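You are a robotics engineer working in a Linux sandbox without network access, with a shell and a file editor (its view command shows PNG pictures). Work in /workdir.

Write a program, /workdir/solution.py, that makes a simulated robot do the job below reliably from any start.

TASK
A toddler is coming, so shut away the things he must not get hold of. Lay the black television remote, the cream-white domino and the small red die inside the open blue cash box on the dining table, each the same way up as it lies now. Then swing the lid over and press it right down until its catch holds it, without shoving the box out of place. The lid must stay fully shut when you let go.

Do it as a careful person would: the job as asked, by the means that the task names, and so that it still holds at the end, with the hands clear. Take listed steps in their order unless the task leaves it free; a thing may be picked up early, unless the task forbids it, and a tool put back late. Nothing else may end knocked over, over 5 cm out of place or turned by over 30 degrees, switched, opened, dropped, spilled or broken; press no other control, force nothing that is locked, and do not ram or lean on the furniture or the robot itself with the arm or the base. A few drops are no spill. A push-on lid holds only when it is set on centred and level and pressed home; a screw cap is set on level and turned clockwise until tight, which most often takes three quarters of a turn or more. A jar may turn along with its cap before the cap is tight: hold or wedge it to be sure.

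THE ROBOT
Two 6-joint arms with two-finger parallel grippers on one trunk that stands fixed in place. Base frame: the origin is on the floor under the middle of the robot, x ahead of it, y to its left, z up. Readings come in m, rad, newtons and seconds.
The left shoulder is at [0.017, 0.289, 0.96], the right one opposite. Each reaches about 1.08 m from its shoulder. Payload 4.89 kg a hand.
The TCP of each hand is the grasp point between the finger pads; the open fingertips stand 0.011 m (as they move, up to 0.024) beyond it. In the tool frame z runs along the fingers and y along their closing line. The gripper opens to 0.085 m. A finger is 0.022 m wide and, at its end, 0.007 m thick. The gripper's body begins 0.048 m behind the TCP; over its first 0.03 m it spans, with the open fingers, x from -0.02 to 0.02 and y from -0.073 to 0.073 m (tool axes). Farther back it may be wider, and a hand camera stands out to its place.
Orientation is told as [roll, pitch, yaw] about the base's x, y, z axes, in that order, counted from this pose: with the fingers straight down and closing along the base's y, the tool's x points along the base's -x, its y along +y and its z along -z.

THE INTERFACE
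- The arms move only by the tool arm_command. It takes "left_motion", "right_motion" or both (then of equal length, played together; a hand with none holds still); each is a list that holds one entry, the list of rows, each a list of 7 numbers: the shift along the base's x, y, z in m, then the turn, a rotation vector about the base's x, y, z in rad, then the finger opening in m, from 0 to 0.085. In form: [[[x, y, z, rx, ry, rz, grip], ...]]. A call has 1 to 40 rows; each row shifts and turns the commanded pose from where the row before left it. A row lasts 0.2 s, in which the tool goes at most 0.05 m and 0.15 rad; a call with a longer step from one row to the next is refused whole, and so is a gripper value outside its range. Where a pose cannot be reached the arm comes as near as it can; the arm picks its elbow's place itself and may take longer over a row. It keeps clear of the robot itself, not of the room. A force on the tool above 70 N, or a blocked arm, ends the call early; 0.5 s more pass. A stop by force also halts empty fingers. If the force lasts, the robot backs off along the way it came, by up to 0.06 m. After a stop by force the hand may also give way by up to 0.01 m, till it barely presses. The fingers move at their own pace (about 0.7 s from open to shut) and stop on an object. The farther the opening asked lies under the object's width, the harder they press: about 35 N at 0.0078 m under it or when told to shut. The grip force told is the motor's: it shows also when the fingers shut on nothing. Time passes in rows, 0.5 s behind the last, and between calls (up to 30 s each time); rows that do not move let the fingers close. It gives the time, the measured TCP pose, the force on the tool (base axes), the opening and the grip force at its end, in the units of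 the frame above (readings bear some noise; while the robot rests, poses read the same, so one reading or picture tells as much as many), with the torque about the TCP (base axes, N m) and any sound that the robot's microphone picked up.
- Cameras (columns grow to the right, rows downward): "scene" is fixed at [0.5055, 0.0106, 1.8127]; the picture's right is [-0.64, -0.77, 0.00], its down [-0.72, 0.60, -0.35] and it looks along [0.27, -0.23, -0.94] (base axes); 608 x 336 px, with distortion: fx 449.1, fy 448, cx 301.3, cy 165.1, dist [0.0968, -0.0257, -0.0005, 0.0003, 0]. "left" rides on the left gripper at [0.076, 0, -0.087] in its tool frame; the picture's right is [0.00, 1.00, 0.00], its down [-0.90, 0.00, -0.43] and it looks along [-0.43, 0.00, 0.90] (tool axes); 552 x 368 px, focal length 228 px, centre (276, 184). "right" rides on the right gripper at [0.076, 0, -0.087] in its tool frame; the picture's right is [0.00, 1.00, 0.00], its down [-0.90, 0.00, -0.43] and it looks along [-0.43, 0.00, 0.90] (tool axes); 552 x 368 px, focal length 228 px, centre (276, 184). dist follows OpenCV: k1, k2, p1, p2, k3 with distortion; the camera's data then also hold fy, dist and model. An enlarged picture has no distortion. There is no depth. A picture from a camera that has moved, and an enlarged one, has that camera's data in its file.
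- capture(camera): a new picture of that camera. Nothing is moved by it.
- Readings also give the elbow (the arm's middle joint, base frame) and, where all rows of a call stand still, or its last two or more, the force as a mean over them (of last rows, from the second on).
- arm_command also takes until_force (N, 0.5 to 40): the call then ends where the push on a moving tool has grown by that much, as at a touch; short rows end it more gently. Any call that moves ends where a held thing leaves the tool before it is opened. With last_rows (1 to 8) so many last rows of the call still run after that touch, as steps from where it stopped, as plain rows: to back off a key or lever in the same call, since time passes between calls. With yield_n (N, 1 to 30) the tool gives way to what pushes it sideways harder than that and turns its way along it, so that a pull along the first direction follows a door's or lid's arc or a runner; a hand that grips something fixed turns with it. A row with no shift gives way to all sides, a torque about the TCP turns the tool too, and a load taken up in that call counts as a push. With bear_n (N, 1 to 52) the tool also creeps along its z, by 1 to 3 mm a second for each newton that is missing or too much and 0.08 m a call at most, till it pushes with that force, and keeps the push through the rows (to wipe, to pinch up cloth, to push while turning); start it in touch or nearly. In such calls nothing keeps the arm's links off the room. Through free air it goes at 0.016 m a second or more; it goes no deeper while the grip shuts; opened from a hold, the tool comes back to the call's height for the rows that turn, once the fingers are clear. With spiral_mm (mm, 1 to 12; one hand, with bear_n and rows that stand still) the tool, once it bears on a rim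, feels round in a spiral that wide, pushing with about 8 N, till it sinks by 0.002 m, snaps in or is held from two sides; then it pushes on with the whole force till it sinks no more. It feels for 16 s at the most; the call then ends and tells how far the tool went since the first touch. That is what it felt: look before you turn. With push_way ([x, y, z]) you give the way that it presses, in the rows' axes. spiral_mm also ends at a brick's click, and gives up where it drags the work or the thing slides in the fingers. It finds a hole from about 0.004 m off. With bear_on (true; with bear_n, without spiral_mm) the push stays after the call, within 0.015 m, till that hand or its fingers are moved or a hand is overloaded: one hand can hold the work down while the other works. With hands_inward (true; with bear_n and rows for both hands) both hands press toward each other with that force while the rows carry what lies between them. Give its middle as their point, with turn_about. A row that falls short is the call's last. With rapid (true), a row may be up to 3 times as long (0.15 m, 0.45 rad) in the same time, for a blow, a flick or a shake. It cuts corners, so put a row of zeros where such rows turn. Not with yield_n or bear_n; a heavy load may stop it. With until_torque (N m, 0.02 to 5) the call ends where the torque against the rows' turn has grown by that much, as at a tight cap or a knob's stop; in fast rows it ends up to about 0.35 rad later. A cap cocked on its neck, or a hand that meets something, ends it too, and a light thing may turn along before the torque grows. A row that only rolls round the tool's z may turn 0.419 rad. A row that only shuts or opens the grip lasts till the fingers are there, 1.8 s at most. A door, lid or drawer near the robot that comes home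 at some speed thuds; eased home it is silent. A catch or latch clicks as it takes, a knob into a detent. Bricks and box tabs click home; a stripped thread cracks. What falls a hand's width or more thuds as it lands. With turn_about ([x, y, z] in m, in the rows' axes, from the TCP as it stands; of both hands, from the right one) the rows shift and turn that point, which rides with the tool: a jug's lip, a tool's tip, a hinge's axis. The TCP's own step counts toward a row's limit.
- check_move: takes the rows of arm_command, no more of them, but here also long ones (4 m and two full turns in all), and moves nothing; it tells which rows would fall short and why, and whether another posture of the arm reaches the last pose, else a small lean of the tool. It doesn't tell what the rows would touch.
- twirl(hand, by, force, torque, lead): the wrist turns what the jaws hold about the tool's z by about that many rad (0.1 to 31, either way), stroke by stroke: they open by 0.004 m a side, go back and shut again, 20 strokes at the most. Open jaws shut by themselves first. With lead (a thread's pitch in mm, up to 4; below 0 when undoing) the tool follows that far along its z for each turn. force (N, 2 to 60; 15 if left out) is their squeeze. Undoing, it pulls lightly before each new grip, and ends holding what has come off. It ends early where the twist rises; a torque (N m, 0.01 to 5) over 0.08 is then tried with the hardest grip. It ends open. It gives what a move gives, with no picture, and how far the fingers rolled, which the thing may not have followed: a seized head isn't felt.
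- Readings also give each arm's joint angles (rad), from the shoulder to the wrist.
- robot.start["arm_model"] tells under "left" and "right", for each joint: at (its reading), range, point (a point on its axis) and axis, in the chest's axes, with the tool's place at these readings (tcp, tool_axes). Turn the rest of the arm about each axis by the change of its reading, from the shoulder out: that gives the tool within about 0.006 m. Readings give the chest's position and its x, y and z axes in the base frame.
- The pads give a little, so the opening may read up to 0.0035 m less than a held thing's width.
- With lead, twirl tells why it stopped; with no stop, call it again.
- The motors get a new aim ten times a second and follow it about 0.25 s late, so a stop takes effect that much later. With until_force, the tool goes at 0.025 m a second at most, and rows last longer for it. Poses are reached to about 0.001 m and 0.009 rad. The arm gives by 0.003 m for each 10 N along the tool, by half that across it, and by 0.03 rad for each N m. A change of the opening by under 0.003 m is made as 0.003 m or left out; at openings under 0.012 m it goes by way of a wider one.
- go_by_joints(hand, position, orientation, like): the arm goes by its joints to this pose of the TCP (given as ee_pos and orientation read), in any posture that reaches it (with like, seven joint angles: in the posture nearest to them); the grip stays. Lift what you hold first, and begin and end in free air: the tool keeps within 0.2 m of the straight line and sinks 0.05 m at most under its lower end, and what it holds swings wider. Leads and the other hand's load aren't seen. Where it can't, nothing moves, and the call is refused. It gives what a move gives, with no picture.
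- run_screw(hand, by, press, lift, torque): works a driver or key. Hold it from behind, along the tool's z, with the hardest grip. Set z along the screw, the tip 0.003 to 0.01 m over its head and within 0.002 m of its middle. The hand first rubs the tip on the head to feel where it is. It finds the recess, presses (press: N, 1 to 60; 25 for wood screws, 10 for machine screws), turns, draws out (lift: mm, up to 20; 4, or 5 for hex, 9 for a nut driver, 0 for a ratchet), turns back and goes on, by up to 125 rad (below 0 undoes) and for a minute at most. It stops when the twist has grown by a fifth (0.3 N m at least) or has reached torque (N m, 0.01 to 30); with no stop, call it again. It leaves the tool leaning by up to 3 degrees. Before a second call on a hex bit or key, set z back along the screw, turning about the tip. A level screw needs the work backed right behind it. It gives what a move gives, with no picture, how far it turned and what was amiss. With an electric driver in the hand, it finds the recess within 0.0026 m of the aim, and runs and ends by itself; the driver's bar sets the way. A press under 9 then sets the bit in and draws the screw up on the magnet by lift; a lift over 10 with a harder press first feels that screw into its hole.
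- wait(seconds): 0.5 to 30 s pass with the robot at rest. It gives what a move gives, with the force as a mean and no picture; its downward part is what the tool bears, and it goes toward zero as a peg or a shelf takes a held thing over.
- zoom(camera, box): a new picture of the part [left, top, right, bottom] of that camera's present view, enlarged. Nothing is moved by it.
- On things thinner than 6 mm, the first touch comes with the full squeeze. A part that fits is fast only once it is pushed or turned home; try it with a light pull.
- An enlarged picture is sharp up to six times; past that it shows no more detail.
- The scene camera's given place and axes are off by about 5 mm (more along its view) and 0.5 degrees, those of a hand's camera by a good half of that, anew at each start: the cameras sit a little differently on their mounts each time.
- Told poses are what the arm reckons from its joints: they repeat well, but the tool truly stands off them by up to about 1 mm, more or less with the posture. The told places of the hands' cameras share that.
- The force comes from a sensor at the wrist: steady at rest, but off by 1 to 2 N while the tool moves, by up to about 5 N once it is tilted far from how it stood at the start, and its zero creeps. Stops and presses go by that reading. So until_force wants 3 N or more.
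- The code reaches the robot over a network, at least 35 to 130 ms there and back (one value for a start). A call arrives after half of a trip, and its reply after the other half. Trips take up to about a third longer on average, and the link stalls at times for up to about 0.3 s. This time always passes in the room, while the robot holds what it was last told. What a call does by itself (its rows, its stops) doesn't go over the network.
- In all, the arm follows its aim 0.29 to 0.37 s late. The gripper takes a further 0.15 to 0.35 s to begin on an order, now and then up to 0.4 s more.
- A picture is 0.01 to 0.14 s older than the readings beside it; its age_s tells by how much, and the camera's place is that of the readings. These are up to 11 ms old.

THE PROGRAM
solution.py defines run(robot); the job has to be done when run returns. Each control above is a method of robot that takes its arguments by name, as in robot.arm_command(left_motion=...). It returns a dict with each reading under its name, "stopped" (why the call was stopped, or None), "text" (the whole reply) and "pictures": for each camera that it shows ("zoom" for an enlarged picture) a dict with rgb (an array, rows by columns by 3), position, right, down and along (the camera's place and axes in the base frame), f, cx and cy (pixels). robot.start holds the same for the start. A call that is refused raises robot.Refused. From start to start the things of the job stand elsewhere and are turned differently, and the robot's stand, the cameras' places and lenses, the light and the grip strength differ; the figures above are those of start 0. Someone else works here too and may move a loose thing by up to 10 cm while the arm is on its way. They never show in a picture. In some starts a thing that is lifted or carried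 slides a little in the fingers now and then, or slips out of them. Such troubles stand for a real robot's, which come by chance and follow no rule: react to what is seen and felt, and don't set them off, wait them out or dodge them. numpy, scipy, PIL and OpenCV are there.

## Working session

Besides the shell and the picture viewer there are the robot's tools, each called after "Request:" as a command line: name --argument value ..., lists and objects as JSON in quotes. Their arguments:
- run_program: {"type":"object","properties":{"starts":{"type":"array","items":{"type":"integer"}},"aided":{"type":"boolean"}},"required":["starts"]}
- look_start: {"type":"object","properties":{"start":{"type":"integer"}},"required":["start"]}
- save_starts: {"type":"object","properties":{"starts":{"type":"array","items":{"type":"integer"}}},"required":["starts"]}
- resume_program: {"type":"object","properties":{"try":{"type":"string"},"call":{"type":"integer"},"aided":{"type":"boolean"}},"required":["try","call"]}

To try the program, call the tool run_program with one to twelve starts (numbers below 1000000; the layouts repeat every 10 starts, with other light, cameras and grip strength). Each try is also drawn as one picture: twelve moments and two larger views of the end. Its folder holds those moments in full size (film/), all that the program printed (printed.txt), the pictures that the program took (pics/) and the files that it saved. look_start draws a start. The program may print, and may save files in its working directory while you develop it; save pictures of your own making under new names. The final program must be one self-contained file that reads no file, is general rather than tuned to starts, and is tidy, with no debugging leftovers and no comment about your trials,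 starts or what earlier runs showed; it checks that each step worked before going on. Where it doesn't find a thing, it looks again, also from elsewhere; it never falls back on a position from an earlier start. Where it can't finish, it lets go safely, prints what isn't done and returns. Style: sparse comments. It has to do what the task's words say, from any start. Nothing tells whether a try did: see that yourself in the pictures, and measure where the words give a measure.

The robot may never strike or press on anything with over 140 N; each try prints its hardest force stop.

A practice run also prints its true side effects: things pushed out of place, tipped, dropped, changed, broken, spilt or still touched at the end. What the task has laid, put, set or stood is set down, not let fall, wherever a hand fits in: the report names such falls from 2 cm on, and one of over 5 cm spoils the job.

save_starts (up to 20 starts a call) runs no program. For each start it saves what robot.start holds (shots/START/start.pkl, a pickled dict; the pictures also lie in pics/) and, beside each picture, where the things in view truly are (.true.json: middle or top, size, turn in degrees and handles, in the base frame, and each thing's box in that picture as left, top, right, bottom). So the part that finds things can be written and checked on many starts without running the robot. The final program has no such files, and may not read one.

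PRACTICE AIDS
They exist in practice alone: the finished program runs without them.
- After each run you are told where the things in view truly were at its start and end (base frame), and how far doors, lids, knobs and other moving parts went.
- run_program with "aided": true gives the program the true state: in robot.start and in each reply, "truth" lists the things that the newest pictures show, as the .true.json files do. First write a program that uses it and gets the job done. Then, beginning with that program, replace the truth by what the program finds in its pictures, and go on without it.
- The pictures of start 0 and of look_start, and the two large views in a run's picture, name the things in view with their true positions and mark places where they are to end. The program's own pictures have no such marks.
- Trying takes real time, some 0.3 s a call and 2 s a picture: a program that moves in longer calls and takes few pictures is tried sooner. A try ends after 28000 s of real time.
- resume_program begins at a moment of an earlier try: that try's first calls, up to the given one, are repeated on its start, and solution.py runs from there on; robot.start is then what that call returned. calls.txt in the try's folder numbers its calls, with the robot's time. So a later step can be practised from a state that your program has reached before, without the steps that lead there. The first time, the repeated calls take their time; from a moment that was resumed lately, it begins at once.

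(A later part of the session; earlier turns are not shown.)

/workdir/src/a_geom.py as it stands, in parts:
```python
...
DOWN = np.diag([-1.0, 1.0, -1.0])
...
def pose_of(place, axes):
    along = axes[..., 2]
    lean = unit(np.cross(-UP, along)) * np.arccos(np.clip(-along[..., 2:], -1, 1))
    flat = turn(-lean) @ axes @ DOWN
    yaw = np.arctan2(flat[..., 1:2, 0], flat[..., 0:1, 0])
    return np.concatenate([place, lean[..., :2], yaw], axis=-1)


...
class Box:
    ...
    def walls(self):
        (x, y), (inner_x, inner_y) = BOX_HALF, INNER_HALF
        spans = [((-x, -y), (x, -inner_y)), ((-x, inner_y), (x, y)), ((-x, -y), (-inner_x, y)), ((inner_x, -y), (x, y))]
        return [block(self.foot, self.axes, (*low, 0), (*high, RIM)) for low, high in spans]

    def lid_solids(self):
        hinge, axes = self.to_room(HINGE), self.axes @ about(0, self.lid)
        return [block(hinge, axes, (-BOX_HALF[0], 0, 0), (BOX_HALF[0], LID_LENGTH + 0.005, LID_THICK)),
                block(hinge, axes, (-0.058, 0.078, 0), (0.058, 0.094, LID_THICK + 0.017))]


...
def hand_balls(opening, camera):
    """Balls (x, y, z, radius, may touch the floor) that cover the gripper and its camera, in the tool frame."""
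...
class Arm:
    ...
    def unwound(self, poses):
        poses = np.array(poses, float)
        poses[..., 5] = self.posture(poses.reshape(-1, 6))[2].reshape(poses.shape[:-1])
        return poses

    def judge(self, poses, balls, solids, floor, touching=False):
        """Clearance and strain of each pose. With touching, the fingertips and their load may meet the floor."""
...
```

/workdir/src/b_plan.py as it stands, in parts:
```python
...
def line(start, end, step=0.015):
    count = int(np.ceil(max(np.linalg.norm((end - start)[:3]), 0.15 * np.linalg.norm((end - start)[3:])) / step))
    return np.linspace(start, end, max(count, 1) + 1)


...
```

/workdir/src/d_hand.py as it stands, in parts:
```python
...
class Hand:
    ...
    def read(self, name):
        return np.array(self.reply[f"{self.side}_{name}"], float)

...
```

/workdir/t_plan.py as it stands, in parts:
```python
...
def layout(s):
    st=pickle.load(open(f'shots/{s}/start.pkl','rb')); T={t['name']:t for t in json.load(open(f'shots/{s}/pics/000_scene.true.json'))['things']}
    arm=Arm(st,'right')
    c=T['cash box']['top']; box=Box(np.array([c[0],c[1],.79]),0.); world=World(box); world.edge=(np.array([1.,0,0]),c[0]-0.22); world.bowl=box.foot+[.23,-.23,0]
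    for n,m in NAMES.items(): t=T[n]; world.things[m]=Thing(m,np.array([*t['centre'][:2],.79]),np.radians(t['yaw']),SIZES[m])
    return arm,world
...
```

View /workdir/runs/012_start54/film.png

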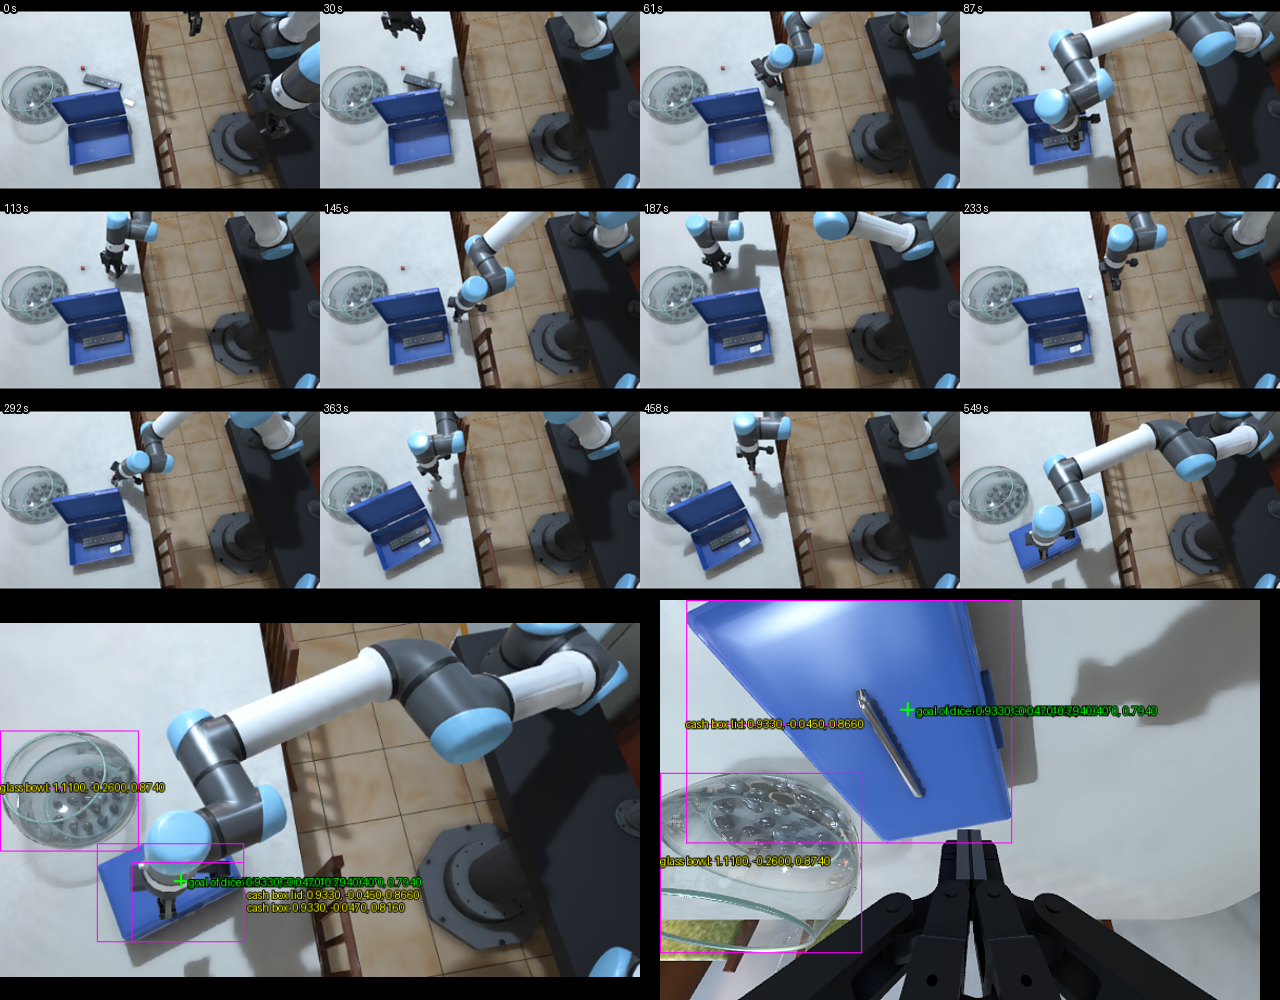

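```bash
cd /workdir && cat > tx.py <<'EOF'
import sys,re
t=open(sys.argv[1]+'/texts.txt').read().split('### ')[1:]
for k in range(int(sys.argv[2]),int(sys.argv[3])+1):
    L=t[k-1].split('\n'); keep=[L[0][:110]]+[l for l in L[1:] if l and not re.match(r'left|chest|right_(moment|joint|elbow|grasp)|right joints|picture|age',l)]
    print(' | '.join(keep)[:520])
EOF
python tx.py runs/012_start54 155 166; echo; python tx.py runs/012_start56 30 36; sed -n 155,166p runs/012_start54/calls.txt | cut -c1-200
```

```text
155 arm_command {} | clock: 336.4 | right_ee_pos: [0.7935, -0.3297, 0.8467] | right_orientation: [-0.002, 0.093, 0.529] | right_ft_force: [-0.4, -0.1, -0.3] | right_grip_width: 0.016
156 arm_command {} | clock: 342.1 | right_ee_pos: [0.7067, -0.2157, 0.8556] | right_orientation: [0.075, -0.147, -0.253] | right_ft_force: [0.3, -0.5, 0.2] | right_grip_width: 0.016
157 arm_command {} | clock: 345.0 | right_ee_pos: [0.7155, -0.0865, 0.8928] | right_orientation: [0.063, -0.101, -0.537] | right_ft_force: [-3.5, -0.9, -1.9] | right_grip_width: 0.016
158 arm_command {} | clock: 348.8 | right_ee_pos: [0.8117, -0.0824, 0.8981] | right_orientation: [0.01, 0.092, -1.553] | right_ft_force: [-4.7, -0.8, 1.0] | right_grip_width: 0.016
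159 arm_command {'until_force': 4} | clock: 350.0 | right_ee_pos: [0.8124, -0.0828, 0.8954] | right_orientation: [0.007, 0.091, -1.554] | right_ft_force: [0.8, -0.2, 0.1] | right_grip_width: 0.016 | stopped in row 3 (right hand): the force on the tool changed by as much as was asked; the commanded pose now lies on the row's line, as far along as the tool got
160 arm_command {} | clock: 352.3 | right_ee_pos: [0.8124, -0.0847, 0.9233] | right_orientation: [-0.007, 0.091, -1.547] | right_ft_force: [-0.1, -0.1, -0.6] | right_grip_width: 0.016
161 arm_command {} | clock: 357.9 | right_ee_pos: [0.7102, -0.0843, 0.8791] | right_orientation: [0.157, -0.056, -0.721] | right_ft_force: [0.1, 0.1, 0.3] | right_grip_width: 0.016
162 arm_command {} | clock: 361.0 | right_ee_pos: [0.7102, -0.2251, 0.8517] | right_orientation: [0.047, -0.11, -0.157] | right_ft_force: [0.0, 0.6, -0.3] | right_grip_width: 0.016
163 arm_command {} | clock: 363.4 | right_ee_pos: [0.778, -0.3116, 0.8467] | right_orientation: [-0.002, 0.047, 0.408] | right_ft_force: [-1.1, 0.3, 0.2] | right_grip_width: 0.0049 | stopped in row 9 (right hand): the held thing left the tool; the commanded pose is now the measured one
164 arm_command {} | clock: 364.9 | right_ee_pos: [0.7781, -0.3117, 0.8467] | right_orientation: [-0.003, 0.049, 0.408] | right_ft_force: [-0.5, 0.2, 0.6] | right_mean force: [-0.65, 0.19, 0.16] | right_grip_width: 0.0128
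165 arm_command {} | clock: 367.1 | right_ee_pos: [0.7794, -0.3108, 0.9219] | right_orientation: [-0.003, 0.047, 0.408] | right_ft_force: [-0.2, -0.5, -0.1] | right_grip_width: 0.0128
166 arm_command {} | clock: 370.4 | right_ee_pos: [0.7394, -0.2614, 1.0319] | right_orientation: [-0.002, 0.039, 0.379] | right_ft_force: [-0.5, -0.2, -0.3] | right_grip_width: 0.0848

30 arm_command {'until_force': 4} | clock: 82.8 | right_ee_pos: [0.898, -0.1364, 0.8312] | right_orientation: [0.0, -0.53, 0.003] | right_ft_force: [1.1, 0.0, -0.6] | right_grip_width: 0.0461 | stopped in row 18 (right hand): the force on the tool changed by as much as was asked; the commanded pose now lies on the row's line, as far along as the tool got
31 arm_command {'until_force': 8} | clock: 84.8 | right_ee_pos: [0.898, -0.1362, 0.8312] | right_orientation: [0.0, -0.534, 0.004] | right_ft_force: [1.2, -0.1, 0.5] | right_grip_width: 0.0461 | stopped in row 7 (right hand): the force on the tool changed by as much as was asked; the commanded pose now lies on the row's line, as far along as the tool got
32 arm_command {} | clock: 87.1 | right_ee_pos: [0.8983, -0.1362, 0.8585] | right_orientation: [0.002, -0.523, 0.003] | right_ft_force: [1.0, 1.0, -2.9] | right_grip_width: 0.0461
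33 arm_command {'until_force': 4} | clock: 92.3 | right_ee_pos: [0.8983, -0.1362, 0.831] | right_orientation: [0.002, -0.531, 0.003] | right_ft_force: [1.2, 0.9, -0.1] | right_grip_width: 0.0461 | stopped in row 10 (right hand): the force on the tool changed by as much as was asked; the commanded pose now lies on the row's line, as far along as the tool got
34 arm_command {} | clock: 94.0 | right_ee_pos: [0.8984, -0.1361, 0.831] | right_orientation: [0.003, -0.522, -0.005] | right_ft_force: [0.8, 0.2, -1.1] | right_mean force: [1.09, 0.21, -0.88] | right_grip_width: 0.0545
35 arm_command {} | clock: 96.3 | right_ee_pos: [0.8791, -0.1365, 0.9034] | right_orientation: [0.002, -0.522, -0.005] | right_ft_force: [0.8, 0.9, -1.0] | right_grip_width: 0.0545
36 arm_command {} | clock: 101.4 | right_ee_pos: [0.7433, -0.2313, 1.1997] | right_orientation: [0.005, 0.024, 0.004] | right_ft_force: [0.1, 0.4, 0.7] | right_grip_width: 0.0852
155 336.4 s arm_command
156 342.1 s arm_command
157 345.0 s arm_command
158 348.8 s arm_command
159 350.0 s arm_command
160 352.3 s arm_command
161 357.9 s arm_command
162 361.0 s arm_command
163 363.4 s arm_command
164 364.9 s arm_command
165 367.1 s arm_command
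166 370.4 s arm_command
```

```bash
cd /workdir && cat > t_c.py <<'EOF'
from t_plan import *
import re
arm,world=layout(4); world.things={}
t=open('runs/012_start54/texts.txt').read().split('### ')[1:]
def P(k):
    g=lambda n: np.array(eval(re.search(n+r': (\[.*?\])',t[k-1]).group(1)))
    return pose_of(g('right_ee_pos'),Rotation.from_euler('xyz',g('right_orientation')).as_matrix()@DOWN),g('right_ft_force'),g('right_elbow')
for k in range(120,160):
    if 'arm_command' not in t[k-1][:30]: continue
    try: a=P(k-1)[0]
    except Exception: a=prev
    b,f,e=P(k); prev=b
    a,b=arm.unwound([a,b]); ps=line(a,b,0.005); balls=hand_balls(0.016,arm.camera)
    cl=arm.judge(ps,balls,world.box.walls()+world.box.lid_solids(),0)[0]
    print(k,b.round(3),f,'min clear %.3f end %.3f'%(cl.min(),cl[-1]))
EOF
python t_c.py; ls runs/012_start54/film runs/012_start54/pics | head -40
```

```text
120 [ 0.762 -0.333  0.956 -0.029  0.256  0.127] [-0.1 -0.1 -0.2] min clear 0.079 end 0.079
122 [ 0.696 -0.33   0.913 -0.007 -0.239 -0.008] [ 0.  -0.2  0.1] min clear 0.077 end 0.104
124 [ 0.79  -0.428  0.914  0.236  0.001  1.574] [ 0.   0.2 -0.2] min clear 0.104 end 0.227
126 [ 0.722 -0.398  0.913  0.166 -0.17   0.782] [0.2 0.3 0.2] min clear 0.188 end 0.188
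128 [ 0.727 -0.29   0.907 -0.005 -0.212 -0.792] [-0.2 -0.2  0.1] min clear 0.054 end 0.054
130 [ 0.762 -0.31   0.891 -0.289 -0.432 -0.597] [-0.6  0.   0.5] min clear 0.054 end 0.057
132 [ 0.772 -0.315  0.846 -0.3   -0.437 -0.596] [-1.1 -0.1  0.4] min clear 0.055 end 0.055
134 [ 0.778 -0.32   0.821 -0.29  -0.429 -0.598] [-0.6  0.4  0.6] min clear 0.051 end 0.051
135 [ 0.778 -0.32   0.815 -0.291 -0.428 -0.597] [-0.4 -0.1  1.5] min clear 0.050 end 0.050
136 [ 0.779 -0.32   0.818 -0.29  -0.429 -0.598] [-0.8  0.1 -0.1] min clear 0.050 end 0.050
137 [ 0.778 -0.32   0.818 -0.299 -0.426 -0.603] [-0.4 -0.1 -0.4] min clear 0.048 end 0.048
138 [ 0.772 -0.316  0.846 -0.297 -0.438 -0.595] [-0.4  0.3 -0.5] min clear 0.048 end 0.056
139 [ 0.802 -0.349  0.841  0.913  0.527 -1.047] [ 0.   0.  -0.6] min clear 0.056 end 0.158
140 [ 0.802 -0.349  0.818  0.902  0.521 -1.046] [-0.1 -0.5 -0.2] min clear 0.158 end 0.169
141 [ 0.802 -0.349  0.817  0.902  0.521 -1.046] [ 0.2 -0.3  0.2] min clear 0.169 end 0.170
142 [ 0.802 -0.349  0.818  0.902  0.521 -1.046] [ 0.3 -0.4 -0.5] min clear 0.169 end 0.169
143 [ 0.802 -0.349  0.818  0.902  0.521 -1.046] [-0.2 -0.4 -0.4] min clear 0.169 end 0.169
144 [ 0.801 -0.349  0.888  0.905  0.524 -1.052] [ 0.3 -0.2 -1.2] min clear 0.143 end 0.143
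145 [ 0.764 -0.334  0.957 -0.029  0.258  0.118] [-0.8 -0.4  0.1] min clear 0.079 end 0.079
147 [ 0.796 -0.329  0.893 -0.047  0.079  0.536] [-0.7  0.1  0.6] min clear 0.077 end 0.087
149 [ 0.794 -0.33   0.846 -0.049  0.072  0.536] [-0.5  0.1  0.3] min clear 0.087 end 0.092
151 [ 0.792 -0.332  0.82  -0.042  0.071  0.536] [-0.3  0.2  1. ] min clear 0.092 end 0.092
152 [ 0.792 -0.331  0.814 -0.041  0.077  0.529] [-0.3  0.   1.3] min clear 0.089 end 0.089
153 [ 0.792 -0.331  0.818 -0.04   0.078  0.529] [-0.3  0.1 -0.2] min clear 0.089 end 0.091
154 [ 0.792 -0.331  0.818 -0.04   0.078  0.529] [-0.7 -0.1  0.1] min clear 0.091 end 0.091
155 [ 0.794 -0.33   0.847 -0.049  0.079  0.529] [-0.4 -0.1 -0.3] min clear 0.091 end 0.093
156 [ 0.707 -0.216  0.856  0.036 -0.161 -0.247] [ 0.3 -0.5  0.2] min clear 0.025 end 0.032
157 [ 0.716 -0.086  0.893  0.003 -0.119 -0.534] [-3.5 -0.9 -1.9] min clear 0.021 end 0.035
158 [ 0.812 -0.082  0.898  0.092 -0.008 -1.553] [-4.7 -0.8  1. ] min clear 0.022 end 0.026
159 [ 0.812 -0.083  0.895  0.091 -0.005 -1.554] [ 0.8 -0.2  0.1] min clear 0.025 end 0.025
runs/012_start54/film:
00_0s.png
01_30s.png
02_61s.png
03_87s.png
04_113s.png
05_145s.png
06_187s.png
07_233s.png
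08_292s.png
09_363s.png
10_458s.png
11_549s.png

runs/012_start54/pics:
000_left.json
000_left.png
000_right.json
000_right.png
000_scene.json
000_scene.png
004_right.json
004_right.png
007_right.json
007_right.png
009_right.json
009_right.png
012_right.json
012_right.png
014_right.json
014_right.png
017_right.json
017_right.png
020_zoom.json
020_zoom.png
023_zoom.json
023_zoom.png
025_zoom.json
025_zoom.png
048_zoom.json
```

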